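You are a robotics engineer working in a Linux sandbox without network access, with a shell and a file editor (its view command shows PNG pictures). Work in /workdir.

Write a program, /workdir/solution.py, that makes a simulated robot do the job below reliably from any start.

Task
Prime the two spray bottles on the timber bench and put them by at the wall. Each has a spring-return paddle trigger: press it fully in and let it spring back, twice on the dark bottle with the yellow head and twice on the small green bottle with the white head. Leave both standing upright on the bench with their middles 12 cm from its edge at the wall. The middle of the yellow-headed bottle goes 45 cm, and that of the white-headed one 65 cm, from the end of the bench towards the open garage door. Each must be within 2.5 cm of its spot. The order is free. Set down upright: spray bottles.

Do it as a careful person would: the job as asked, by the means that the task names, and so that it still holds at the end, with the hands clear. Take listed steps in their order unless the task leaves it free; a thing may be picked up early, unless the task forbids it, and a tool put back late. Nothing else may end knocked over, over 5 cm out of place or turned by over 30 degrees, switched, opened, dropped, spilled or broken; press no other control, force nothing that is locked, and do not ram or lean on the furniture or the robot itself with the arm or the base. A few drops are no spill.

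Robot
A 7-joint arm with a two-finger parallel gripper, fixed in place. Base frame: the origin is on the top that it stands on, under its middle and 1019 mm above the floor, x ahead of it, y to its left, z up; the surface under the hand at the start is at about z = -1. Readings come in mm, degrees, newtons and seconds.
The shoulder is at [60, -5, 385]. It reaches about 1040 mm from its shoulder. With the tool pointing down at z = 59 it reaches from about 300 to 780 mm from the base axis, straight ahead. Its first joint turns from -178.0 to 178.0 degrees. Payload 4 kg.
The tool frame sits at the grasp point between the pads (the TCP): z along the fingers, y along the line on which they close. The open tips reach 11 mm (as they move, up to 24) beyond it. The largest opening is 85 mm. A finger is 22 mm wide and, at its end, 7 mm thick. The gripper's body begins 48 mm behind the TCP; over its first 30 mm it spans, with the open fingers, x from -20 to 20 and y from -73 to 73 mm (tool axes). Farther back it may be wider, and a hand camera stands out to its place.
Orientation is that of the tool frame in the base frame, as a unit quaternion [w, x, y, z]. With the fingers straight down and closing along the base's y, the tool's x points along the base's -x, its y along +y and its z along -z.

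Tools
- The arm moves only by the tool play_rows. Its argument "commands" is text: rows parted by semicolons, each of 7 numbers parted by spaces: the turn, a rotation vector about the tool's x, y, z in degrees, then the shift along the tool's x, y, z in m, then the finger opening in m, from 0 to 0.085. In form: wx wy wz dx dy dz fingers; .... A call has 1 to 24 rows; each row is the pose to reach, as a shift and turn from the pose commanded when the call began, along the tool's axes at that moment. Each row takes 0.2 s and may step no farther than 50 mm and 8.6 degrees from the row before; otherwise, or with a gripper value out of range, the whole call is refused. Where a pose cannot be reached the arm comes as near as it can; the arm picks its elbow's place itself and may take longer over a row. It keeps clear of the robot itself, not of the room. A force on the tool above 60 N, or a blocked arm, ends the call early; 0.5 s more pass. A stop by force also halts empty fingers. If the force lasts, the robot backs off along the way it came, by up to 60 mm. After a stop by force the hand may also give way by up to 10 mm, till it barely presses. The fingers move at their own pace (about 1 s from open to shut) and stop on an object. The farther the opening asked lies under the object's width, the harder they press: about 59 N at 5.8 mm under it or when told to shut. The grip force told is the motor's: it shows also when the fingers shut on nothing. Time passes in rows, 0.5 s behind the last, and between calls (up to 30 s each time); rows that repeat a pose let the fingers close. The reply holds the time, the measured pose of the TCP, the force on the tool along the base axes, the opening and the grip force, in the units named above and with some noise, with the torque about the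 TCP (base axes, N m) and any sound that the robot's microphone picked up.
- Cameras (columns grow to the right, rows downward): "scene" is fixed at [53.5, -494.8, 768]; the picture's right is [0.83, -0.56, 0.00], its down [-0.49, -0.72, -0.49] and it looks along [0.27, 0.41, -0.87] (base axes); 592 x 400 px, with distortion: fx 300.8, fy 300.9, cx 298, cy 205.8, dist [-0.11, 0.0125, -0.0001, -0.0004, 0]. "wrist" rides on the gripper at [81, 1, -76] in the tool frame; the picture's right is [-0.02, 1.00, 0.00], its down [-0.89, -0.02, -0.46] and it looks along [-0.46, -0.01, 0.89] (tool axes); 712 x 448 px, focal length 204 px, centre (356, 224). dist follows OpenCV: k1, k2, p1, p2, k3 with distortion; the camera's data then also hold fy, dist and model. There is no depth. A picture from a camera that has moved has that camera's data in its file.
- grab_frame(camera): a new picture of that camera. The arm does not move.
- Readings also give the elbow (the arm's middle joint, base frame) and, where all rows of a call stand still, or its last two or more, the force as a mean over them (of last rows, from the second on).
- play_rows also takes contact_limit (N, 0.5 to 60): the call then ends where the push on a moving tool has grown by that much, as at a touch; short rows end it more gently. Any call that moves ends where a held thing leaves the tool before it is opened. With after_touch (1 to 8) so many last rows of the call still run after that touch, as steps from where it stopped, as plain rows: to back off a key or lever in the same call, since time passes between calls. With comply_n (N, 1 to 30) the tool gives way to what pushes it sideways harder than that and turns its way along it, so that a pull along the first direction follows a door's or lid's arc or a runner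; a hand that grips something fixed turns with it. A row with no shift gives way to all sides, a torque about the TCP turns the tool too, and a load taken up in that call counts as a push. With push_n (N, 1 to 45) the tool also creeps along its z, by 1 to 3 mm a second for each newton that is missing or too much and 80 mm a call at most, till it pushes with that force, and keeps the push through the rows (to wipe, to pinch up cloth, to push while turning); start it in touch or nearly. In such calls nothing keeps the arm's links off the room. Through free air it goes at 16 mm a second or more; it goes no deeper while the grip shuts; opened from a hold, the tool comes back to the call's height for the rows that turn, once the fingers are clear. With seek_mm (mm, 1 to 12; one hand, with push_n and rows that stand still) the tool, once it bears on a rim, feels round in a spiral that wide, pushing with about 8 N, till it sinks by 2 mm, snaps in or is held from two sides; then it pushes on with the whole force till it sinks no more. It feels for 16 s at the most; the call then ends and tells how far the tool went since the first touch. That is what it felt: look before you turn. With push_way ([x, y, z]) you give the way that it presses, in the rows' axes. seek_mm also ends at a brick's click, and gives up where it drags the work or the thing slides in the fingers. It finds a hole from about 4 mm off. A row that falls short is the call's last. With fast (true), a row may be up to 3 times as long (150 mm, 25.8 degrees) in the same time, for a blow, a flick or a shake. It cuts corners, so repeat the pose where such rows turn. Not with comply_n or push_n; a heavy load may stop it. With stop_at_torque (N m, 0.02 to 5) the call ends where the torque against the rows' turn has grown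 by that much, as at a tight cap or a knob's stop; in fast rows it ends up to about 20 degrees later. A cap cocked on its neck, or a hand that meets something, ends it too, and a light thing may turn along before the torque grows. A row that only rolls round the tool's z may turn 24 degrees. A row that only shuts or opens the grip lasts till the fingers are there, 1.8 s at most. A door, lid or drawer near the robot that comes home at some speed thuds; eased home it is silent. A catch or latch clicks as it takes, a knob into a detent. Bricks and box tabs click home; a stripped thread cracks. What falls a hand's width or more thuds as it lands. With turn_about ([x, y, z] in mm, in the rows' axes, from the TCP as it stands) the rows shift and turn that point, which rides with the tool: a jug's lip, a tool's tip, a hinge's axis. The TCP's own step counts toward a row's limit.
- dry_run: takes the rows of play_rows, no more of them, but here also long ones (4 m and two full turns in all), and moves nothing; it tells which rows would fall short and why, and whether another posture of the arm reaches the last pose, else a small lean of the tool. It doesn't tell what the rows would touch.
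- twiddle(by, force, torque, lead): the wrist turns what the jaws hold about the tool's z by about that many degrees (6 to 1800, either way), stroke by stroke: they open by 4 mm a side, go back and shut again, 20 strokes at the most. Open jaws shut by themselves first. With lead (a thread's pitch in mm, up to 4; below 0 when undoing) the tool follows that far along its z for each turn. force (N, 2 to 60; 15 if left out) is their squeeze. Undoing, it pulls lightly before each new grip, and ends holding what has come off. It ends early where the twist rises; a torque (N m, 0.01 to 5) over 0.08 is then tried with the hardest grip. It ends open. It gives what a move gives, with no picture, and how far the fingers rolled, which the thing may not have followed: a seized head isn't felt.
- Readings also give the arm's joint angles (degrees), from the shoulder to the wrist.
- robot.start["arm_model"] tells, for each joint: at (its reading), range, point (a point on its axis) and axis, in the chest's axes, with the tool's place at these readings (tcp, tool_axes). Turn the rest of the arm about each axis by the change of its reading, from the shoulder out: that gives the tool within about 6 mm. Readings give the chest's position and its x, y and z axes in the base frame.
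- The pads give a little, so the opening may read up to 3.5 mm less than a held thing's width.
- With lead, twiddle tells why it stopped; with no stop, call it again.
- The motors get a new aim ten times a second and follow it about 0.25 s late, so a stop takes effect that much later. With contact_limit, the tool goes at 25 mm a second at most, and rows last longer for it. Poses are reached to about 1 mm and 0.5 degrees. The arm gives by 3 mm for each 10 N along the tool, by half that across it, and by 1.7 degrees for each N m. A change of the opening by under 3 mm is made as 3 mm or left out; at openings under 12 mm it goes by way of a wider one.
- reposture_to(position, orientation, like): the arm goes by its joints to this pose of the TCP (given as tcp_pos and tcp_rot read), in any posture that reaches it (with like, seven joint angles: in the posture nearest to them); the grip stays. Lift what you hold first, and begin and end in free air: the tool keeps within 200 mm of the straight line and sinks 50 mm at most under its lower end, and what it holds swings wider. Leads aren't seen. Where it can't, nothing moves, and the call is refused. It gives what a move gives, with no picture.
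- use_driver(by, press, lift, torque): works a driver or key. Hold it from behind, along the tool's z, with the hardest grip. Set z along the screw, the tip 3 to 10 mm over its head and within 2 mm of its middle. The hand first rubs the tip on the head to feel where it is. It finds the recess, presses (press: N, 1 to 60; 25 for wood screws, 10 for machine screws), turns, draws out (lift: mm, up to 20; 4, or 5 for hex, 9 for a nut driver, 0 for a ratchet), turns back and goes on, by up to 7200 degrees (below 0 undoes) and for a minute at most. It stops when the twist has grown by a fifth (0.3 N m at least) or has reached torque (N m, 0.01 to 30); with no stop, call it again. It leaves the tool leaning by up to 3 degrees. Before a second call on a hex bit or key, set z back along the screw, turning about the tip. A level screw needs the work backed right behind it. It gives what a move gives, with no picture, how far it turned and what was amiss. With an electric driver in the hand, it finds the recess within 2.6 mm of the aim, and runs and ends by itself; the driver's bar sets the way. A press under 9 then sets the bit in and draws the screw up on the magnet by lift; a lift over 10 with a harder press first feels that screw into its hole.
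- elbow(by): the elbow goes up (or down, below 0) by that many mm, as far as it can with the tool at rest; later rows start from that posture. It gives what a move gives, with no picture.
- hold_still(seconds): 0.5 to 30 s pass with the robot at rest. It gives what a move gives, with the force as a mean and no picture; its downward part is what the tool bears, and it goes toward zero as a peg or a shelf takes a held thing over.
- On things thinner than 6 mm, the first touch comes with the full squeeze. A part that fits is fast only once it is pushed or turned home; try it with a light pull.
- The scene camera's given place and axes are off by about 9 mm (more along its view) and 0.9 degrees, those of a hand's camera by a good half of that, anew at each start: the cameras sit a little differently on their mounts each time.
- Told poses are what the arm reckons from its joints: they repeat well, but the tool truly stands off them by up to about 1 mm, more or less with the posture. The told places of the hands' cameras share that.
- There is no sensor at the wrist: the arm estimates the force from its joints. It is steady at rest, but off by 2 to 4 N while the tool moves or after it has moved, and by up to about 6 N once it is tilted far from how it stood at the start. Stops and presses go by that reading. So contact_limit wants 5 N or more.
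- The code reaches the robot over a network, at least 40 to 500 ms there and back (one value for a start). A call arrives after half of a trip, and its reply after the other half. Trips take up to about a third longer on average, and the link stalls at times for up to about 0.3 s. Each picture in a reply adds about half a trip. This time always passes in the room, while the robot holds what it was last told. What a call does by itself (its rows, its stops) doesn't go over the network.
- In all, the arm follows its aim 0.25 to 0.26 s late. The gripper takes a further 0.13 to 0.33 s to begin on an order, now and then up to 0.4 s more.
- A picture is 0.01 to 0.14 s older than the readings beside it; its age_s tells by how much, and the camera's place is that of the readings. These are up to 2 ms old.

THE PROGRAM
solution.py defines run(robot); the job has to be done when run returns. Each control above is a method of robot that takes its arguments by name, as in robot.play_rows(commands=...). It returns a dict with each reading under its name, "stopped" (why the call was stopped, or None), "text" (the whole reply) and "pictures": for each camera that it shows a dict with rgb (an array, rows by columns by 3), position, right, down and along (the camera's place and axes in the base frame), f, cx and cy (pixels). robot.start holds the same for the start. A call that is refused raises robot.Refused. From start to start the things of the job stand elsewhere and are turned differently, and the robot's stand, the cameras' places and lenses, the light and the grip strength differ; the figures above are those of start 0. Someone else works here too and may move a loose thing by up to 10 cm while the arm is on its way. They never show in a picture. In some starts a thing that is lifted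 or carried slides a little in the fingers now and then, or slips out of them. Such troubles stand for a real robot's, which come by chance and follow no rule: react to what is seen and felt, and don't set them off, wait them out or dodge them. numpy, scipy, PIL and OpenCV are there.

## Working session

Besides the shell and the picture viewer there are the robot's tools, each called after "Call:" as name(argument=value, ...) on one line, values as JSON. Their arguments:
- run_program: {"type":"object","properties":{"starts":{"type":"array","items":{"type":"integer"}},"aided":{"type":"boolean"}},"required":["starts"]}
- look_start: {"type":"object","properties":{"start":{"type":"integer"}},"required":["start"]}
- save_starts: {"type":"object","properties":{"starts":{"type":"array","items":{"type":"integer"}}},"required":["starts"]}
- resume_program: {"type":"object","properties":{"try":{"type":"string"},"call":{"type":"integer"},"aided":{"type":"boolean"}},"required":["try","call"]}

Start 0 reads:
time: 0.0
tcp_pos: [609.5, -169.4, 280.7]
tcp_rot: [0.0, 0.0, 1.0, 0.0]
wrist_force: [0.0, 0.0, 0.0]
moment: [0.0, 0.0, 0.0]
opening: 85.1
finger_force: 0.0
joint angles: [4.0, 46.4, 43.9, 69.7, -31.3, 75.5, -141.7]
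elbow: [366.8, 13.8, 672.0]
chest position: [-0.0, -0.1, 384.8]
chest axes: [[1.0, 0.0, 0.0], [0.0, 1.0, 0.0], [0.0, 0.0, 1.0]]
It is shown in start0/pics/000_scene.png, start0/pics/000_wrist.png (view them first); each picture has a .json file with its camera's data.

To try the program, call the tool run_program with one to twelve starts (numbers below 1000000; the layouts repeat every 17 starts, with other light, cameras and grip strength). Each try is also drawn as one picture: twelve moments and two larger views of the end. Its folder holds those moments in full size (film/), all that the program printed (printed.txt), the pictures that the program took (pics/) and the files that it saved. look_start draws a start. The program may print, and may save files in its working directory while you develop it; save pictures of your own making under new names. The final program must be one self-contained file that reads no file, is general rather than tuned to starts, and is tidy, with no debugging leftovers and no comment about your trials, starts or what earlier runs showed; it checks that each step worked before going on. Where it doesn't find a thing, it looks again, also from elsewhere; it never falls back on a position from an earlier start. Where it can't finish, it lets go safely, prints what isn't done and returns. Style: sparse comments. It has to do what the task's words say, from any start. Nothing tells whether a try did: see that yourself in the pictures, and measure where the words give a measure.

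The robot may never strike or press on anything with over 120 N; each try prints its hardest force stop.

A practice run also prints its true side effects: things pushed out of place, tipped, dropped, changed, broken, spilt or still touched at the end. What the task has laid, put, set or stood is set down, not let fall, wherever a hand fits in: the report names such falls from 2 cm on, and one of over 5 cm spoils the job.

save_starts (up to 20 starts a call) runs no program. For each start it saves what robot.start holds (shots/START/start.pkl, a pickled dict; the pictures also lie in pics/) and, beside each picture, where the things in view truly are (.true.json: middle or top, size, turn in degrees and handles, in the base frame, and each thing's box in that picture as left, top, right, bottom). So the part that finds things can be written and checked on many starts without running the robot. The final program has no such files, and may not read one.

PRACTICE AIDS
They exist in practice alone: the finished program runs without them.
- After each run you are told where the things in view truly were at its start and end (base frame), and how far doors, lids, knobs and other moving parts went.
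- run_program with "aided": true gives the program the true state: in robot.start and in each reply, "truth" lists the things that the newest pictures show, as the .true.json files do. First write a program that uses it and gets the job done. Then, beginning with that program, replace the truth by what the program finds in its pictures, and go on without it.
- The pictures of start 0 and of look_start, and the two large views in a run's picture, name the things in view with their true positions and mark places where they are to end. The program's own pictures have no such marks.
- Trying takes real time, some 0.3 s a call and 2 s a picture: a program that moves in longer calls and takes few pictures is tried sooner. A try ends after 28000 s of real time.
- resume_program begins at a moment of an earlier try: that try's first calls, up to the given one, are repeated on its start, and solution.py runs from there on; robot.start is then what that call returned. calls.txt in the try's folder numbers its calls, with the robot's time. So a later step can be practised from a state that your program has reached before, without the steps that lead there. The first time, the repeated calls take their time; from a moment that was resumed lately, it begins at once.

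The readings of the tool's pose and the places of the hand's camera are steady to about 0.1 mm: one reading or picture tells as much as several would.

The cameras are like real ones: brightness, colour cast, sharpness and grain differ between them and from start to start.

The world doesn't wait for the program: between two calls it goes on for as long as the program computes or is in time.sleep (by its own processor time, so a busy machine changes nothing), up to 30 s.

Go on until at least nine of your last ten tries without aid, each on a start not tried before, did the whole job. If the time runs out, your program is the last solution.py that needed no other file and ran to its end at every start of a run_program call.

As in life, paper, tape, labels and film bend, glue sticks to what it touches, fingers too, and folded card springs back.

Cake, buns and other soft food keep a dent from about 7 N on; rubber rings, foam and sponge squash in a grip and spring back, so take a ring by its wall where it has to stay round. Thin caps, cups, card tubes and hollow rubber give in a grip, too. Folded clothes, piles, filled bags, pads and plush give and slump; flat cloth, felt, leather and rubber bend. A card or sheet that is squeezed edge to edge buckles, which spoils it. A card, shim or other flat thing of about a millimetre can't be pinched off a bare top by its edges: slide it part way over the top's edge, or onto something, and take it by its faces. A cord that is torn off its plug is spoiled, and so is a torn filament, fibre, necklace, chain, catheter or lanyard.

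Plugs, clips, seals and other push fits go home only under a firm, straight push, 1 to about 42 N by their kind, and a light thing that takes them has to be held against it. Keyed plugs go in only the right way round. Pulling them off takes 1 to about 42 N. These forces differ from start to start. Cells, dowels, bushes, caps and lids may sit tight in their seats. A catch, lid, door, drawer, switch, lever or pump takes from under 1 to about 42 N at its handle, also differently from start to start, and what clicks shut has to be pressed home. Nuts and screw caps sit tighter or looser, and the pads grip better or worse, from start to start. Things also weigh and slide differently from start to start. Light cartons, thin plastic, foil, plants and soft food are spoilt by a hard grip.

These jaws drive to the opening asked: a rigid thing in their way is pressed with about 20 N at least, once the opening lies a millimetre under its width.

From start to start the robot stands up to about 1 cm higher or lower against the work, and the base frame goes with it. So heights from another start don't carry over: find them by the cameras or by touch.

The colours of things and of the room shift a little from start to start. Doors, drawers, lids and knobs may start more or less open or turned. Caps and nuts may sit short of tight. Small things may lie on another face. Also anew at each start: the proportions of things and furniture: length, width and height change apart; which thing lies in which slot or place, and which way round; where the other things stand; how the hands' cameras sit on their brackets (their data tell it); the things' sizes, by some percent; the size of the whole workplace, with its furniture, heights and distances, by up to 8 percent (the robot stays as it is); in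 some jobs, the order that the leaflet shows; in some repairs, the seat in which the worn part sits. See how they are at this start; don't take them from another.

```bash
cd /workdir; ls -laR . | head -50; cat start0/pics/*.json; nproc; python3 -V
```

```text
.:
total 16
drwxr-xr-x  4 agent agent 4096 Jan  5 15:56 .
drwxr-xr-x 22 root  root  4096 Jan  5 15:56 ..
drwxr-xr-x  2 agent agent 4096 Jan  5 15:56 pics
drwxr-xr-x  3 agent agent 4096 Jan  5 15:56 start0

./pics:
total 8
drwxr-xr-x 2 agent agent 4096 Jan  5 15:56 .
drwxr-xr-x 4 agent agent 4096 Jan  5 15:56 ..

./start0:
total 12
drwxr-xr-x 3 agent agent 4096 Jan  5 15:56 .
drwxr-xr-x 4 agent agent 4096 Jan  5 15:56 ..
drwxr-xr-x 2 agent agent 4096 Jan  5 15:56 pics

./start0/pics:
total 884
drwxr-xr-x 2 agent agent   4096 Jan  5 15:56 .
drwxr-xr-x 3 agent agent   4096 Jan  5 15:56 ..
-rw-r--r-- 1 agent agent    273 Jan  1  1970 000_scene.json
-rw-r--r-- 1 agent agent 369675 Jan  1  1970 000_scene.png
-rw-r--r-- 1 agent agent    197 Jan  1  1970 000_wrist.json
-rw-r--r-- 1 agent agent 513218 Jan  1  1970 000_wrist.png
{"position": [53.5, -494.8, 768.0], "right": [0.8293, -0.5588, 0.0], "down": [-0.4865, -0.7221, -0.4919], "along": [0.2748, 0.4079, -0.8707], "f": 300.8, "cx": 298.0, "cy": 205.8, "fy": 300.9, "dist": [-0.11, 0.0125, -0.0001, -0.0004, 0], "model": "radial", "age_s": 0.026}{"position": [528.5, -167.7, 355.1], "right": [0.0246, 0.9997, -0.0007], "down": [0.8886, -0.0215, 0.4582], "along": [0.4581, -0.0119, -0.8888], "f": 203.7, "cx": 356.0, "cy": 224.0, "age_s": 0.03}2
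Python 3.13.15
```

View /workdir/start0/pics/000_scene.png

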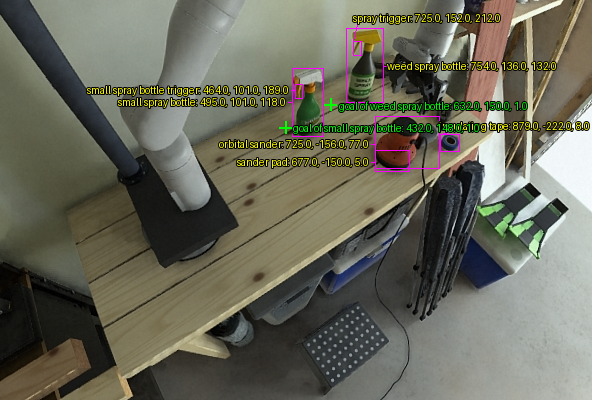

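View /workdir/start0/pics/000_wrist.png

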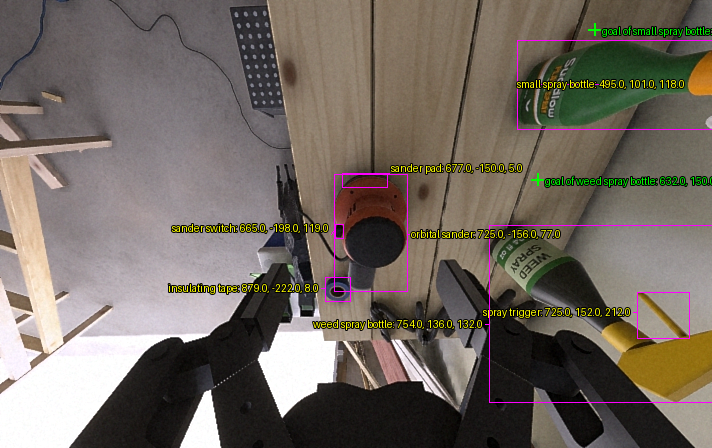

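Call:
save_starts(starts=[0,1,2,3,4,5,6,7,8,9,10,11,12,13,14,15,16])

```text
shots/0: start.pkl, pics/000_scene.true.json, pics/000_wrist.true.json
shots/1: start.pkl, pics/000_scene.true.json, pics/000_wrist.true.json
shots/2: start.pkl, pics/000_scene.true.json, pics/000_wrist.true.json
shots/3: start.pkl, 
shots/4: start.pkl, pics/000_scene.true.json, pics/000_wrist.true.json
shots/5: start.pkl, pics/000_scene.true.json, pics/000_wrist.true.json
shots/6: start.pkl, pics/000_scene.true.json, pics/000_wrist.true.json
shots/7: start.pkl, pics/000_scene.true.json, pics/000_wrist.true.json
shots/8: start.pkl, pics/000_scene.true.json, pics/000_wrist.true.json
shots/9: start.pkl, pics/000_scene.true.json, pics/000_wrist.true.json
shots/10: start.pkl, pics/000_scene.true.json, pics/000_wrist.true.json
shots/11: start.pkl, pics/000_scene.true.json, pics/000_wrist.true.json
shots/12: start.pkl, pics/000_scene.true.json, pics/000_wrist.true.json
shots/13: start.pkl, pics/000_scene.true.json, pics/000_wrist.true.json
shots/14: start.pkl, pics/000_scene.true.json, pics/000_wrist.true.json
shots/15: start.pkl, pics/000_scene.true.json, pics/000_wrist.true.json
shots/16: start.pkl, pics/000_scene.true.json, pics/000_wrist.true.json
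```

Call:
look_start(start=1)

```text
time: 0.0
tcp_pos: [510.3, 14.3, 289.7]
tcp_rot: [0.0, -0.003, 1.0, 0.0]
wrist_force: [0.0, 0.0, 0.0]
moment: [0.0, 0.0, 0.0]
opening: 85.1
finger_force: 0.1
joint angles: [-36.3, 41.9, -65.0, 94.4, 40.0, 70.2, 142.8]
elbow: [278.0, -171.0, 702.1]
chest position: [-0.1, -0.2, 384.9]
chest axes: [[1.0, 0.0005, 0.0], [-0.0005, 1.0, 0.0], [0.0, 0.0, 1.0]]
pictures: runs/002_start1/pics/000_scene.png, runs/002_start1/pics/000_wrist.png
```

```bash
cd /workdir; ls -R shots/0 shots/3; cat shots/0/pics/*.true.json; python3 -c "
import pickle
d=pickle.load(open('shots/0/start.pkl','rb'))
for k,v in d.items():
    if k!='pictures': print(k,v)
for c,p in d['pictures'].items():
    print(c,{k:(v if k!='rgb' else v.shape) for k,v in p.items()})
d=pickle.load(open('shots/3/start.pkl','rb'))
print(d.keys()); print(d['text'])
"; pip list 2>/dev/null
```

```text
shots/0:
pics
start.pkl

shots/0/pics:
000_scene.json
000_scene.png
000_scene.true.json
000_wrist.json
000_wrist.png
000_wrist.true.json

shots/3:
pics
start.pkl

shots/3/pics:
000_scene.json
000_scene.png
000_wrist.json
000_wrist.png
{"time_s": 0.0, "things": [{"name": "spray trigger", "centre": [725.0, 152.0, 212.0], "moves": "turns", "axis": [-0.47, -0.88, 0.0], "pivot": [731.0, 148.0, 238.0], "now": -0.0, "shut_open": [0.0, 24.0], "box": [353, 41, 361, 55]}, {"name": "small spray bottle trigger", "centre": [464.0, 101.0, 189.0], "handles": [[457.0, 101.0, 184.0]], "moves": "turns", "axis": [0.01, -1.0, 0.0], "pivot": [468.0, 101.0, 213.0], "now": -0.0, "shut_open": [0.0, 20.0], "box": [295, 84, 302, 98]}, {"name": "weed spray bottle", "centre": [754.0, 136.0, 132.0], "size": [99.0, 54.0, 266.0], "yaw": -28.0, "tilt": 0, "foot_top_z": [-1.0, 265.0], "box": [346, 28, 383, 102]}, {"name":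 "timber bench top", "top": [389.0, -13.0, -1.0], "size": [1350.0, 500.0], "yaw": 1.0}, {"name": "small spray bottle", "centre": [495.0, 101.0, 118.0], "size": [100.0, 52.0, 238.0], "yaw": 1.0, "tilt": 0, "foot_top_z": [-1.0, 236.0], "box": [292, 68, 323, 136]}, {"name": "sander switch", "centre": [665.0, -198.0, 119.0], "moves": "slides", "axis": [0.99, -0.13, 0.0], "now": 0.0, "shut_open": [0.0, 12.0]}, {"name": "orbital sander", "centre": [725.0, -156.0, 77.0], "size": [223.0, 126.0, 124.0], "yaw": -7.0, "tilt": 0, "foot_top_z": [15.0, 139.0], "box": [375, 116, 439, 168]}, {"name": "sander pad", "centre": [677.0, -150.0, 5.0], "moves": "turns", "axis": [0.0, 0.0, 1.0], "pivot": [677.0, -150.0, -1.0], "now": 0.0, "shut_open": [0.0, 360.0], "box": [375, 150, 409, 171]}, {"name": "insulating tape", "centre": [879.0, -222.0, 8.0], "size": [57.0, 57.0, 19.0], "yaw": 15.0, "tilt": 0, "foot_top_z": [-1.0, 18.0], "box": [440, 134, 459, 151]}]}{"time_s": 0.0, "things": [{"name": "spray trigger", "centre": [725.0, 152.0, 212.0], "moves": "turns", "axis": [-0.47, -0.88, 0.0], "pivot": [731.0, 148.0, 238.0], "now": -0.0, "shut_open": [0.0, 24.0], "box": [637, 292, 689, 338]}, {"name": "small spray bottle trigger", "centre": [464.0, 101.0, 189.0], "handles": [[457.0, 101.0, 184.0]], "moves": "turns", "axis": [0.01, -1.0, 0.0], "pivot": [468.0, 101.0, 213.0], "now": -0.0, "shut_open": [0.0, 20.0]}, {"name": "weed spray bottle", "centre": [754.0, 136.0, 132.0], "size": [99.0, 54.0, 266.0], "yaw": -28.0, "tilt": 0, "foot_top_z": [-1.0, 265.0], "box": [489, 225, 712, 402]}, {"name": "timber bench top", "top": [389.0, -13.0, -1.0], "size": [1350.0, 500.0], "yaw": 1.0}, {"name": "small spray bottle", "centre": [495.0, 101.0, 118.0], "size": [100.0, 52.0, 238.0], "yaw": 1.0, "tilt": 0, "foot_top_z":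 [-1.0, 236.0], "box": [517, 40, 712, 129]}, {"name": "sander switch", "centre": [665.0, -198.0, 119.0], "moves": "slides", "axis": [0.99, -0.13, 0.0], "now": 0.0, "shut_open": [0.0, 12.0], "box": [335, 224, 343, 238]}, {"name": "orbital sander", "centre": [725.0, -156.0, 77.0], "size": [223.0, 126.0, 124.0], "yaw": -7.0, "tilt": 0, "foot_top_z": [15.0, 139.0], "box": [334, 174, 407, 291]}, {"name": "sander pad", "centre": [677.0, -150.0, 5.0], "moves": "turns", "axis": [0.0, 0.0, 1.0], "pivot": [677.0, -150.0, -1.0], "now": 0.0, "shut_open": [0.0, 360.0], "box": [342, 173, 387, 187]}, {"name": "insulating tape", "centre": [879.0, -222.0, 8.0], "size": [57.0, 57.0, 19.0], "yaw": 15.0, "tilt": 0, "foot_top_z": [-1.0, 18.0], "box": [325, 277, 350, 301]}]}stopped None
text time: 0.0
tcp_pos: [609.5, -169.4, 280.7]
tcp_rot: [0.0, 0.0, 1.0, 0.0]
wrist_force: [0.0, 0.0, 0.0]
moment: [0.0, 0.0, 0.0]
opening: 85.1
finger_force: 0.0
joint angles: [4.0, 46.4, 43.9, 69.7, -31.3, 75.5, -141.7]
elbow: [366.8, 13.8, 672.0]
chest position: [-0.0, -0.1, 384.8]
chest axes: [[1.0, 0.0, 0.0], [0.0, 1.0, 0.0], [0.0, 0.0, 1.0]]
time 0.0
tcp_pos [609.5, -169.4, 280.7]
tcp_rot [0.0, 0.0, 1.0, 0.0]
wrist_force [0.0, 0.0, 0.0]
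moment [0.0, 0.0, 0.0]
opening 85.1
finger_force 0.0
joint angles [4.0, 46.4, 43.9, 69.7, -31.3, 75.5, -141.7]
elbow [366.8, 13.8, 672.0]
chest position [-0.0, -0.1, 384.8]
chest axes [[1.0, 0.0, 0.0], [0.0, 1.0, 0.0], [0.0, 0.0, 1.0]]
arm_model {'at': [3.98, 46.39, 43.95, 69.72, -31.26, 75.47, -141.7], 'range': [[-175.0, 175.0], [-126.0, 126.0], [-175.0, 175.0], [2.0, 145.0], [-175.0, 175.0], [-117.0, 117.0], [-175.0, 175.0]], 'point': [[60.0, 0.0, -128.3], [60.4, -5.4, 0.0], [212.8, -1.2, 145.2], [367.4, 14.2, 287.1], [528.6, -106.0, 231.8], [609.2, -169.4, 205.3], [609.5, -169.4, 37.9]], 'axis': [[0.0, 0.0, 1.0], [-0.0694, 0.9976, 0.0], [-0.7223, -0.0502, -0.6898], [0.4276, 0.7514, -0.5025], [-0.7602, 0.5997, 0.2499], [0.6194, 0.7851, 0.0001], [-0.0008, 0.0006, 1.0]], 'slides': [False, False, False, False, False, False, False], 'tcp': [609.6, -169.4, -104.2], 'tool_axes': [[-1.0, -0.0004, -0.0008], [-0.0004, 1.0, -0.0006], [0.0008, -0.0006, -1.0]]}
scene {'position': array([  53.5, -494.8,  768. ]), 'right': array([ 0.8293, -0.5588,  0.    ]), 'down': array([-0.4865, -0.7221, -0.4919]), 'along': array([ 0.2748,  0.4079, -0.8707]), 'f': 300.8, 'cx': 298.0, 'cy': 205.8, 'fy': 300.9, 'dist': array([-1.10e-01,  1.25e-02, -1.00e-04, -4.00e-04,  0.00e+00]), 'model': 'radial', 'age_s': 0.026, 'rgb': (400, 592, 3)}
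wrist {'position': array([ 528.5, -167.7,  355.1]), 'right': array([ 2.460e-02,  9.997e-01, -7.000e-04]), 'down': array([ 0.8886, -0.0215,  0.4582]), 'along': array([ 0.4581, -0.0119, -0.8888]), 'f': 203.7, 'cx': 356.0, 'cy': 224.0, 'age_s': 0.03, 'rgb': (448, 712, 3)}
dict_keys(['stopped', 'text', 'time', 'tcp_pos', 'tcp_rot', 'wrist_force', 'moment', 'opening', 'finger_force', 'joint angles', 'elbow', 'chest position', 'chest axes', 'pictures', 'arm_model'])
time: 0.0
tcp_pos: [617.2, -138.4, 280.3]
tcp_rot: [-0.001, 0.0, 1.0, 0.0]
wrist_force: [0.0, 0.0, 0.0]
moment: [0.0, 0.0, 0.0]
opening: 85.1
finger_force: 0.0
joint angles: [8.3, 47.1, 46.8, 69.9, -33.3, 76.4, -143.5]
elbow: [369.0, 38.1, 668.0]
chest position: [-0.1, -0.2, 384.9]
chest axes: [[1.0, 0.0, 0.0], [0.0, 1.0, 0.0], [0.0, 0.0, 1.0]]
```

View /workdir/runs/002_start1/pics/000_scene.png

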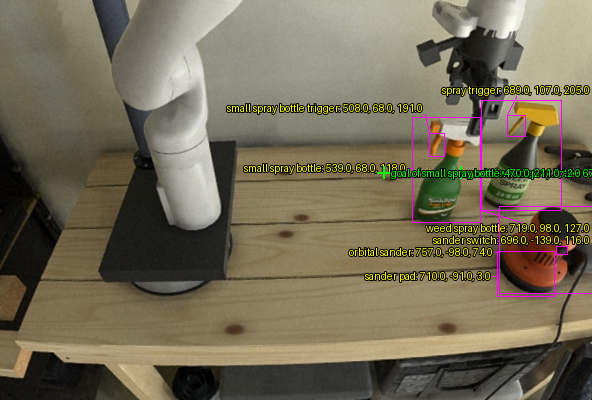

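View /workdir/runs/002_start1/pics/000_wrist.png

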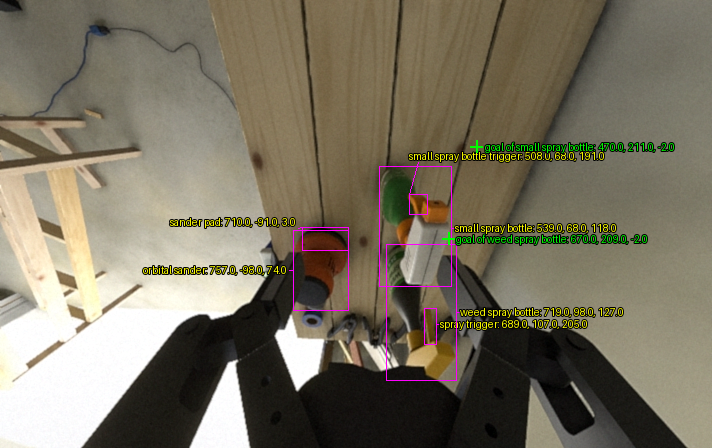

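```bash
cd /workdir; mkdir -p dev; cat > dev/mont.py <<'E'
import pickle,cv2,numpy as np,json,os
for cam in ('scene','wrist'):
    ims=[]
    for s in range(17):
        d=pickle.load(open(f'shots/{s}/start.pkl','rb'))
        im=d['pictures'][cam]['rgb'][:,:,::-1].copy()
        im=cv2.resize(im,(592,400))
        cv2.putText(im,str(s),(5,25),0,1,(0,0,255),2)
        ims.append(im)
    ims.append(ims[0]*0)
    for k in range(2):
        m=np.vstack([np.hstack(ims[9*k+3*i:9*k+3*i+3]) for i in range(3)])
        cv2.imwrite(f'dev/m_{cam}{k}.jpg',m,[1,90])
for s in range(17):
    d=pickle.load(open(f'shots/{s}/start.pkl','rb'))
    print('==',s,d['tcp_pos'],d['pictures']['scene']['position'],d['pictures']['scene']['f'],d['pictures']['wrist']['f'],d['pictures']['wrist'].get('dist'),d['pictures']['wrist']['rgb'].shape, d['joint angles'])
    T={}
    for cam in ('scene','wrist'):
        f=f'shots/{s}/pics/000_{cam}.true.json'
        if os.path.exists(f):
            for t in json.load(open(f))['things']: T[t['name']]=t
    for n in ('timber bench top','weed spray bottle','small spray bottle','orbital sander'):
        if n in T: t=T[n];print('  ',n,t.get('centre',t.get('top')),t['size'],t['yaw'])
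    print('  ',[n for n in T if not any(w in n for w in ('spray','sander','bench','tape'))])
E
python3 dev/mont.py
```

```text
== 0 [609.5, -169.4, 280.7] [  53.5 -494.8  768. ] 300.8 203.7 None (448, 712, 3) [4.0, 46.4, 43.9, 69.7, -31.3, 75.5, -141.7]
   timber bench top [389.0, -13.0, -1.0] [1350.0, 500.0] 1.0
   weed spray bottle [754.0, 136.0, 132.0] [99.0, 54.0, 266.0] -28.0
   small spray bottle [495.0, 101.0, 118.0] [100.0, 52.0, 238.0] 1.0
   orbital sander [725.0, -156.0, 77.0] [223.0, 126.0, 124.0] -7.0
   []
== 1 [510.3, 14.3, 289.7] [ 220.2 -491.   610.2] 381.9 183.9 None (448, 712, 3) [-36.3, 41.9, -65.0, 94.4, 40.0, 70.2, 142.8]
   timber bench top [424.0, 52.0, -4.0] [1350.0, 500.0] -1.0
   weed spray bottle [719.0, 98.0, 127.0] [96.0, 52.0, 261.0] -17.0
   small spray bottle [539.0, 68.0, 118.0] [100.0, 53.0, 243.0] -1.0
   orbital sander [757.0, -98.0, 74.0] [223.0, 126.0, 124.0] -9.0
   []
== 2 [472.6, -268.2, 337.5] [  51.9 -492.5  596.1] 262.4 181.9 None (448, 712, 3) [-18.2, 28.8, 23.9, 83.1, -11.9, 70.6, -136.6]
   timber bench top [420.0, 30.0, -7.0] [1350.0, 500.0] 1.0
   weed spray bottle [784.0, 82.0, 123.0] [98.0, 53.0, 260.0] 0.0
   small spray bottle [530.0, -91.0, 105.0] [98.0, 51.0, 224.0] 1.0
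   orbital sander [757.0, -113.0, 71.0] [223.0, 126.0, 124.0] -7.0
   []
== 3 [617.2, -138.4, 280.3] [  48.5 -491.5  758.8] 240.0 182.2 None (448, 712, 3) [8.3, 47.1, 46.8, 69.9, -33.3, 76.4, -143.5]
   []
== 4 [487.5, -240.1, 328.4] [  51.4 -493.1  759. ] 355.3 192.3 None (448, 712, 3) [-13.6, 29.2, 25.2, 84.5, -12.9, 69.2, -139.5]
   timber bench top [368.0, 33.0, -4.0] [1350.0, 500.0] 0.0
   weed spray bottle [712.0, 112.0, 127.0] [98.0, 53.0, 263.0] -26.0
   small spray bottle [557.0, 41.0, 108.0] [106.0, 56.0, 225.0] 0.0
   orbital sander [703.0, -113.0, 74.0] [223.0, 126.0, 124.0] -8.0
   []
== 5 [573.6, -71.6, 315.0] [ 397.6 -638.5  596.6] 308.3 210.7 None (448, 712, 3) [18.8, 38.0, 47.9, 80.3, -28.4, 74.0, -149.2]
   timber bench top [421.0, 25.0, -6.0] [1350.0, 500.0] -6.0
   weed spray bottle [775.0, 51.0, 134.0] [99.0, 54.0, 280.0] -16.0
   small spray bottle [463.0, -99.0, 100.0] [104.0, 54.0, 211.0] -6.0
   orbital sander [740.0, -154.0, 72.0] [223.0, 126.0, 124.0] -14.0
   []
== 6 [542.3, -56.7, 364.4] [ 396.3 -640.6  756.7] 292.2 186.0 None (448, 712, 3) [19.2, 29.5, 42.5, 81.7, -20.0, 76.6, -155.8]
   timber bench top [354.0, 42.0, -8.0] [1350.0, 500.0] -4.0
   weed spray bottle [774.0, 124.0, 129.0] [96.0, 52.0, 274.0] -18.0
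   small spray bottle [433.0, -15.0, 103.0] [102.0, 54.0, 221.0] -4.0
   orbital sander [677.0, -130.0, 70.0] [223.0, 126.0, 124.0] -12.0
   []
== 7 [496.7, 221.4, 335.9] [ 397.1 -489.6  610.1] 301.2 173.4 None (448, 712, 3) [6.8, 31.6, -32.9, 82.3, 17.5, 71.2, 138.5]
   timber bench top [333.0, 65.0, -5.0] [1350.0, 500.0] 3.0
   weed spray bottle [682.0, 133.0, 130.0] [103.0, 56.0, 270.0] 2.0
   small spray bottle [494.0, -67.0, 115.0] [98.0, 51.0, 241.0] 3.0
   orbital sander [675.0, -64.0, 73.0] [223.0, 126.0, 124.0] -5.0
   []
== 8 [518.5, -164.7, 300.8] [ 398.8 -639.4  599.7] 340.2 199.8 None (448, 712, 3) [6.2, 33.3, 42.1, 88.6, -23.6, 67.2, -139.5]
   timber bench top [415.0, 41.0, -3.0] [1350.0, 500.0] 0.0
   weed spray bottle [831.0, 70.0, 132.0] [102.0, 55.0, 269.0] -32.0
   small spray bottle [562.0, -7.0, 105.0] [100.0, 53.0, 216.0] 0.0
   orbital sander [749.0, -109.0, 75.0] [223.0, 126.0, 124.0] -8.0
   []
== 9 [516.2, -38.5, 265.9] [ 221.2 -492.6  599.4] 291.1 189.1 None (448, 712, 3) [24.9, 33.5, 45.9, 97.8, -27.1, 60.4, -150.0]
   timber bench top [408.0, 51.0, -3.0] [1350.0, 500.0] 6.0
   weed spray bottle [792.0, 148.0, 131.0] [102.0, 55.0, 269.0] 4.0
   small spray bottle [522.0, -18.0, 108.0] [92.0, 48.0, 223.0] 6.0
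   orbital sander [756.0, -62.0, 75.0] [223.0, 126.0, 124.0] -2.0
   []
== 10 [525.2, 50.7, 255.4] [ 220.2 -491.4  765.4] 323.1 190.8 None (448, 712, 3) [-28.9, 45.3, -60.9, 93.9, 42.5, 66.8, 137.3]
   timber bench top [414.0, 51.0, -8.0] [1350.0, 500.0] 6.0
   weed spray bottle [720.0, 139.0, 123.0] [101.0, 55.0, 262.0] -16.0
   small spray bottle [589.0, 42.0, 113.0] [100.0, 52.0, 242.0] 6.0
   orbital sander [762.0, -63.0, 70.0] [223.0, 126.0, 124.0] -2.0
   []
== 11 [542.7, 44.9, 343.1] [ 398.7 -490.8  597.8] 294.0 213.5 None (448, 712, 3) [-25.5, 36.7, -53.9, 82.3, 29.9, 75.8, 149.9]
   timber bench top [384.0, 17.0, -10.0] [1350.0, 500.0] 3.0
   weed spray bottle [830.0, 144.0, 121.0] [98.0, 53.0, 261.0] -2.0
   small spray bottle [511.0, 73.0, 105.0] [100.0, 52.0, 230.0] 3.0
   orbital sander [726.0, -113.0, 68.0] [223.0, 126.0, 124.0] -5.0
   []
== 12 [493.4, 56.5, 341.1] [ 222.7 -492.8  762.2] 354.1 174.9 None (448, 712, 3) [-25.8, 29.0, -50.4, 92.0, 23.4, 69.9, 150.9]
   timber bench top [433.0, 32.0, -6.0] [1350.0, 500.0] 3.0
   weed spray bottle [807.0, 145.0, 130.0] [101.0, 55.0, 273.0] -26.0
   small spray bottle [484.0, -75.0, 111.0] [103.0, 54.0, 234.0] 3.0
   orbital sander [775.0, -98.0, 72.0] [223.0, 126.0, 124.0] -5.0
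   []
== 13 [493.6, -64.5, 340.7] [ 398.6 -492.4  761.9] 354.9 190.7 None (448, 712, 3) [23.6, 25.2, 47.1, 94.1, -19.5, 69.2, -152.2]
   timber bench top [375.0, 60.0, -7.0] [1350.0, 500.0] 0.0
   weed spray bottle [774.0, 284.0, 133.0] [96.0, 52.0, 279.0] -3.0
   small spray bottle [396.0, 149.0, 111.0] [102.0, 54.0, 235.0] 0.0
   orbital sander [710.0, -87.0, 71.0] [223.0, 126.0, 124.0] -8.0
   []
== 14 [615.3, -148.5, 280.3] [  51.9 -641.2  591.7] 324.7 182.7 None (448, 712, 3) [6.9, 46.9, 45.9, 69.8, -32.7, 76.0, -143.0]
   timber bench top [360.0, 23.0, -7.0] [1350.0, 500.0] 6.0
   weed spray bottle [746.0, 247.0, 128.0] [103.0, 56.0, 268.0] -21.0
   small spray bottle [453.0, -11.0, 99.0] [100.0, 52.0, 212.0] 6.0
   orbital sander [710.0, -86.0, 71.0] [223.0, 126.0, 124.0] -2.0
   []
== 15 [398.0, 227.9, 261.7] [ 218.8 -490.6  763.7] 250.3 198.7 None (448, 712, 3) [17.7, 25.1, -22.1, 105.9, 11.9, 51.3, 134.6]
   timber bench top [358.0, 60.0, -4.0] [1350.0, 500.0] 0.0
   weed spray bottle [792.0, 262.0, 125.0] [99.0, 54.0, 260.0] -25.0
   small spray bottle [236.0, 180.0, 111.0] [103.0, 54.0, 231.0] 0.0
   []
== 16 [558.4, -119.5, 336.4] [ 398.  -640.7  603.9] 352.8 209.0 None (448, 712, 3) [14.2, 36.3, 49.4, 79.3, -27.5, 76.7, -144.2]
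   timber bench top [407.0, 48.0, -3.0] [1350.0, 500.0] 5.0
   weed spray bottle [771.0, 116.0, 132.0] [96.0, 52.0, 269.0] -16.0
   small spray bottle [519.0, -17.0, 111.0] [101.0, 53.0, 227.0] 5.0
   orbital sander [753.0, -70.0, 75.0] [223.0, 126.0, 124.0] -3.0
   []
```

View /workdir/dev/m_scene0.jpg

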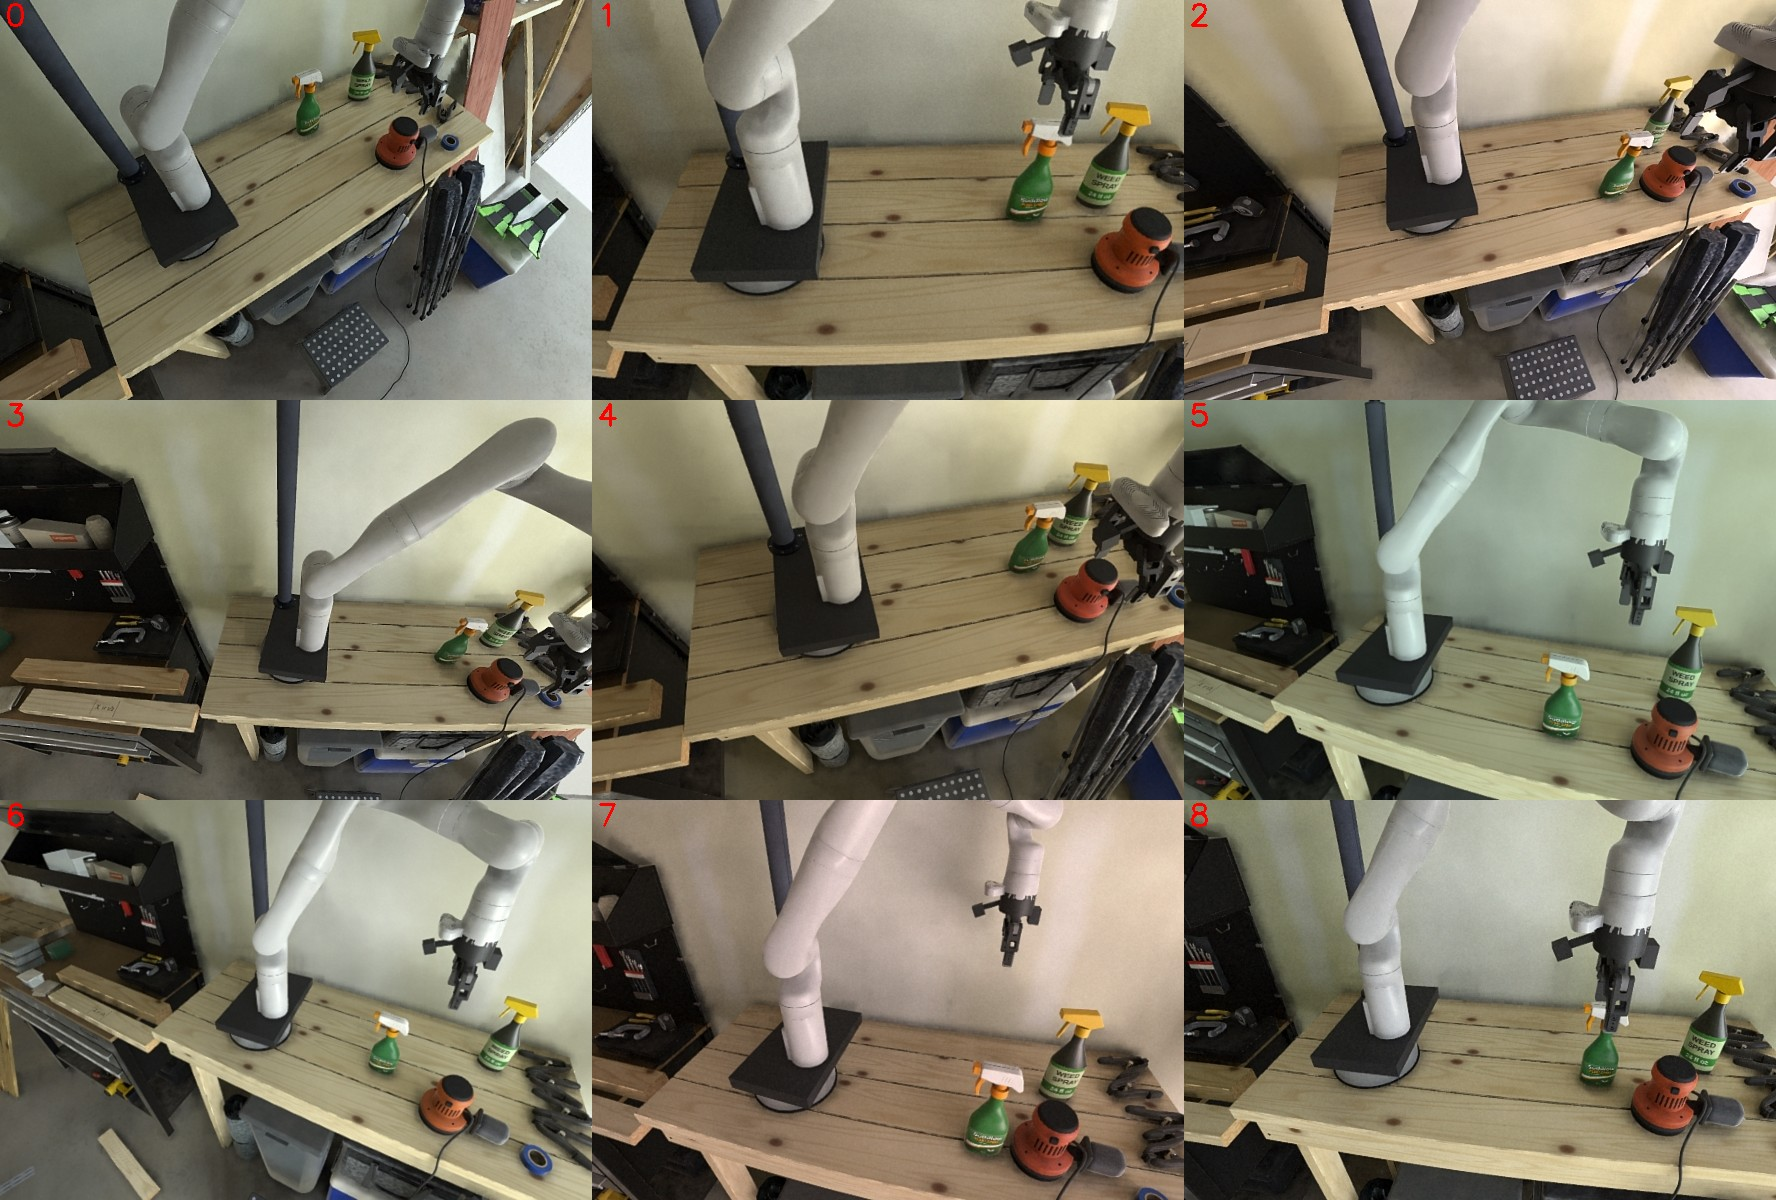

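View /workdir/dev/m_scene1.jpg

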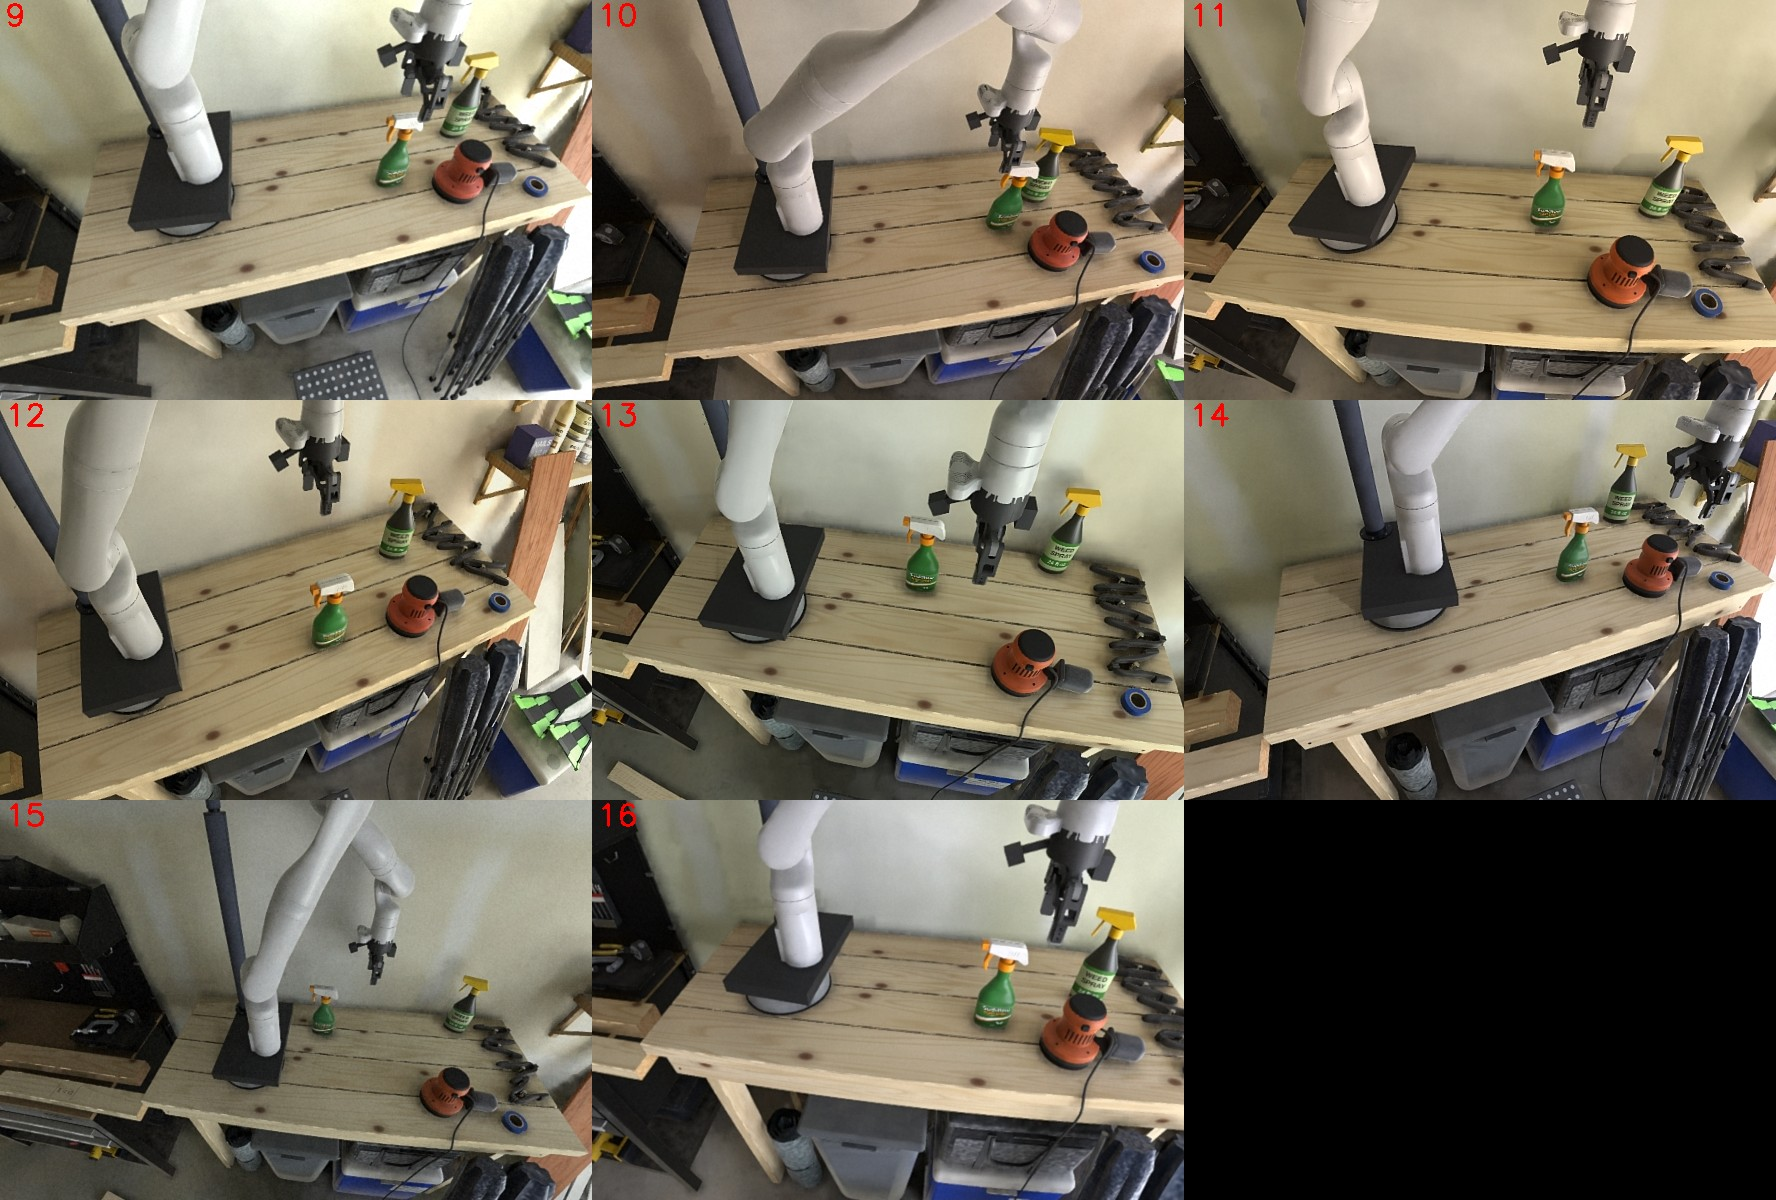

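```bash
cd /workdir; cat > dev/base.py <<'E'
import numpy as np, pickle
from scipy.spatial.transform import Rotation as Rot

def rot_of(q):
    return Rot.from_quat([q[1], q[2], q[3], q[0]]).as_matrix()

def tool_rot(heading, pitch, flip=False):
    h, p = np.radians([heading, pitch])
    a = np.array([np.cos(h), np.sin(h), 0]); up = np.array([0, 0, 1.])
    z = a*np.cos(p) - up*np.sin(p)
    x = -(a*np.sin(p) + up*np.cos(p))
    if flip: x = -x
    return np.column_stack([x, np.cross(z, x), z])

class Arm:
    def __init__(s, robot):
        s.r = robot; s.take(robot.start); s.grip = robot.start['opening']; s.grip=min(s.grip,85); s.shots = []
        s.T = {}
        s.take(robot.start)
    def take(s, rep):
        s.last = rep
        if 'tcp_pos' in rep:
            s.p = np.array(rep['tcp_pos'], float); s.R = rot_of(rep['tcp_rot'])
        if hasattr(s,'T') and rep.get('truth'):
            tr = rep['truth']
            for t in (tr['things'] if isinstance(tr, dict) and 'things' in tr else tr): s.T[t['name']] = t
        return rep
    def rows(s, p, R, grip, step=40, turn=7):
        d = s.R.T @ (np.array(p) - s.p); w = Rot.from_matrix(s.R.T @ R).as_rotvec(degrees=True)
        n = int(max(1, np.ceil(np.linalg.norm(d)/step), np.ceil(np.linalg.norm(w)/turn)))
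        return [np.r_[w*k/n, d*k/n/1000, grip/1000] for k in range(1, n+1)]
    def play(s, rows, **kw):
        return s.take(s.r.play_rows(commands='; '.join(' '.join('%.5f' % v for v in r) for r in rows), **kw))
    def go(s, p=None, R=None, grip=None, step=40, turn=7, **kw):
        p = s.p if p is None else p; R = s.R if R is None else R
        if grip is not None: s.grip = grip
        while True:
            rows = s.rows(p, R, s.grip, step, turn)
            rep = s.play(rows[:24], **kw)
            if rep['stopped'] or len(rows) <= 24: break
        print('go', np.round(p), 'err', np.round(s.p-p, 1), round(np.degrees(Rot.from_matrix(s.R.T@R).magnitude()),1), 'q', rep['joint angles'], 'el', rep['elbow'], 'F', rep['wrist_force'], 'op', rep['opening'], rep['finger_force'], rep['stopped'], list(rep['pictures']))
        return rep
    def shot(s, cam='wrist'):
        rep = s.take(s.r.grab_frame(camera=cam))
        pic = dict(rep['pictures'][cam]); pic.update(p=s.p, R=s.R, cam=cam, T=dict(s.T), opening=s.grip)
        s.shots.append(pic); return pic
    def save(s):
        pickle.dump(s.shots, open('shots.pkl', 'wb'))
E
cat > dev/e1.py <<'E'
def run(robot):
    A = Arm(robot)
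    print(type(robot.start['truth']))
    r=A.go(A.p*[1,1,0]+[0,0,380])
    print(r['text']); print(r.keys())
    for name in ('small spray bottle', 'weed spray bottle'):
        t = A.T[name]; c = np.array(t['centre']); top = t['foot_top_z'][1]
        h = t['yaw']+90; a = np.array([np.cos(np.radians(h)), np.sin(np.radians(h)), 0])
        c0 = c*[1,1,0]
        A.go(c0-a*120+[0,0,380], tool_rot(h, 45)); A.shot(); print(A.last['text'], A.last.keys())
        A.go(c0-a*100+[0,0,top-40], tool_rot(h, 45)); A.shot()
        A.go(c0-a*45+[0,0,top-45], tool_rot(h, 45)); A.shot(); A.shot('scene')
        A.go(c0-a*45+[0,0,top-20], tool_rot(h, 30)); A.shot(); A.shot('scene')
        A.go(c0-a*100+[0,0,top+60], tool_rot(h, 45))
        A.go(c0+a*30+[0,0,top+45], tool_rot(h, 90)); A.shot(); A.shot('scene')
        A.go(c0+[0,0,top+45], tool_rot(h-90, 90)); A.shot()
        A.go(c0+[-90,0,top+30], tool_rot(h-90, 50)); A.shot()
        A.go(A.p*[1,1,0]+[0,0,380])
    A.save()
E
cat dev/base.py dev/e1.py > solution.py
```

```text
(no output)
```

Call:
run_program(starts=[11], aided=true)

```text
start 11: the program ran to its end; ended at 33 s after 39 calls; force stops 0; side effects: none; picture: runs/003_start11/film.png
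truly, at the start (base frame, mm): spray trigger middle [798.0, 145.0, 199.0], turned to -0.0 degrees (shut 0.0, open 24.0); small spray bottle trigger middle [480.0, 72.0, 174.0], turned to -0.0 degrees (shut 0.0, open 20.0); weed spray bottle middle [830.0, 144.0, 121.0], turned -2.0 degrees; timber bench top top [384.0, 17.0, -10.0], turned 3.0 degrees; small spray bottle middle [511.0, 73.0, 105.0], turned 3.0 degrees; sander switch middle [667.0, -157.0, 110.0], slid to 0.0 (shut 0.0, open 12.0); orbital sander middle [726.0, -113.0, 68.0], turned -5.0 degrees; sander pad middle [678.0, -109.0, -3.0], turned to 0.0 degrees (shut 0.0, open 360.0)
truly, at the end (base frame, mm): spray trigger middle [798.0, 145.0, 199.0], turned to -0.0 degrees (shut 0.0, open 24.0); small spray bottle trigger middle [480.0, 72.0, 174.0], turned to -0.0 degrees (shut 0.0, open 20.0); weed spray bottle middle [830.0, 144.0, 121.0], turned -2.0 degrees; timber bench top top [384.0, 17.0, -10.0], turned 3.0 degrees; small spray bottle middle [511.0, 73.0, 105.0], turned 3.0 degrees; sander switch middle [667.0, -157.0, 110.0], slid to 0.0 (shut 0.0, open 12.0); orbital sander middle [726.0, -113.0, 68.0], turned -5.0 degrees; spring clamp middle [976.0, 130.0, 2.0], turned 179.0 degrees
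truly, parts that move: spray trigger turns from 0 (shut) to 24 (open) degrees: -0 at the start, -0 to -0 on the way, -0 at the end; small spray bottle trigger turns from 0 (shut) to 20 (open) degrees: -0 at the start, -0 to -0 on the way, -0 at the end; sander switch slides from 0 (shut) to 12 (open) mm: 0 at the start, 0 to 0 on the way, 0 at the end; sander pad turns from 0 (shut) to 360 (open) degrees: 0 at the start, 0 to 0 on the way, 0 at the end
[]
go [513.  28. 200.] err [  9.2 -33.6 171.2] 46.4 q [-40.2, 91.9, -146.2, 92.1, 78.0, 117.6, 175.2] el [370.0, -284.9, 374.2] F [0.3, 3.9, 0.6] op 85.1 0.1 None []
go [516. -27. 280.] err [ 6.3 22.3 90.3] 39.3 q [-40.3, 92.2, -146.3, 92.3, 77.9, 117.3, 175.2] el [370.0, -285.0, 371.9] F [0.3, 3.9, 1.1] op 85.1 0.2 None []
go [509. 103. 265.] err [  12.  -105.6  103.3] 48.1 q [-40.1, 92.2, -146.0, 92.6, 77.9, 117.4, 175.3] el [371.0, -284.1, 371.9] F [-0.4, 4.5, 1.8] op 85.1 0.1 None []
go [511.  73. 265.] err [-0.4  0.  -0.2] 0.6 q [-30.6, 70.4, -98.9, 95.1, 69.8, 97.2, 115.7] el [393.0, -212.0, 532.0] F [-0.5, 3.1, 1.5] op 85.1 0.0 None []
go [421.  73. 250.] err [11.8  0.   1.8] 4.8 q [-35.5, 61.8, -101.3, 144.6, 98.5, 84.7, 68.0] el [351.9, -224.0, 589.1] F [-0.1, 3.8, 0.8] op 85.1 0.1 None []
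go [433.  73. 380.] err [-0.9 -0.4  0.3] 0.2 q [-46.8, 52.6, -123.3, 129.4, 76.8, 87.4, 88.3] el [275.9, -251.9, 645.0] F [0.3, 2.3, 1.7] op 85.1 0.0 None []
go [826.  24. 380.] err [-187.4   23.4   -0.2] 40.7 q [-40.3, 89.0, -133.0, 90.9, 88.9, 92.5, 175.3] el [370.0, -283.9, 397.1] F [1.1, 2.7, 2.4] op 85.1 0.0 None []
taken dict_keys(['stopped', 'text', 'taken', 'truth', 'pictures'])
go [827.  44. 211.] err [-188.3    3.8  169.1] 40.8 q [-40.4, 88.9, -132.9, 91.1, 89.0, 92.4, 175.0] el [370.0, -285.1, 397.1] F [1.2, 2.7, 2.4] op 85.1 0.2 None []
go [828.  99. 206.] err [-189.5  -51.   173. ] 40.5 q [-36.8, 92.2, -139.1, 90.8, 93.4, 98.6, 175.6] el [387.0, -265.0, 372.9] F [0.4, 1.7, 2.3] op 85.1 0.0 None []
go [828.  99. 231.] err [-189.4  -51.2  148.3] 44.1 q [-36.8, 92.2, -139.1, 90.8, 93.4, 98.6, 175.6] el [387.0, -265.0, 372.9] F [0.4, 1.8, 2.4] op 85.1 0.1 None []
go [827.  44. 311.] err [-187.5    3.7   68.2] 40.3 q [-36.8, 92.2, -139.1, 90.8, 93.4, 98.6, 175.6] el [387.0, -265.0, 372.9] F [0.5, 1.7, 2.2] op 85.1 0.2 None []
go [831. 174. 296.] err [-192.  -126.2   83.2] 57.0 q [-36.8, 92.2, -139.1, 90.8, 93.4, 98.6, 175.6] el [387.0, -265.0, 372.9] F [0.5, 1.8, 2.2] op 85.1 0.0 None []
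go [830. 144. 296.] err [-40.3 -21.4  17.8] 13.2 q [6.5, 73.1, -107.0, 6.8, 102.3, 100.2, 173.6] el [459.9, 32.0, 513.0] F [-0.4, 2.2, 0.6] op 85.1 0.1 None []
go [740. 144. 281.] err [-0.2 -0.3 -0.4] 0.1 q [-18.0, 83.1, -102.8, 89.5, 121.6, 90.4, 109.6] el [452.0, -141.0, 442.1] F [0.8, 0.8, 1.9] op 85.1 0.0 None []
go [740. 144. 380.] err [0.4 1.1 0.5] 0.3 q [-15.9, 74.6, -109.0, 81.2, 114.6, 95.0, 116.4] el [444.8, -124.0, 502.1] F [1.7, 3.5, 1.9] op 85.1 0.1 None []
```

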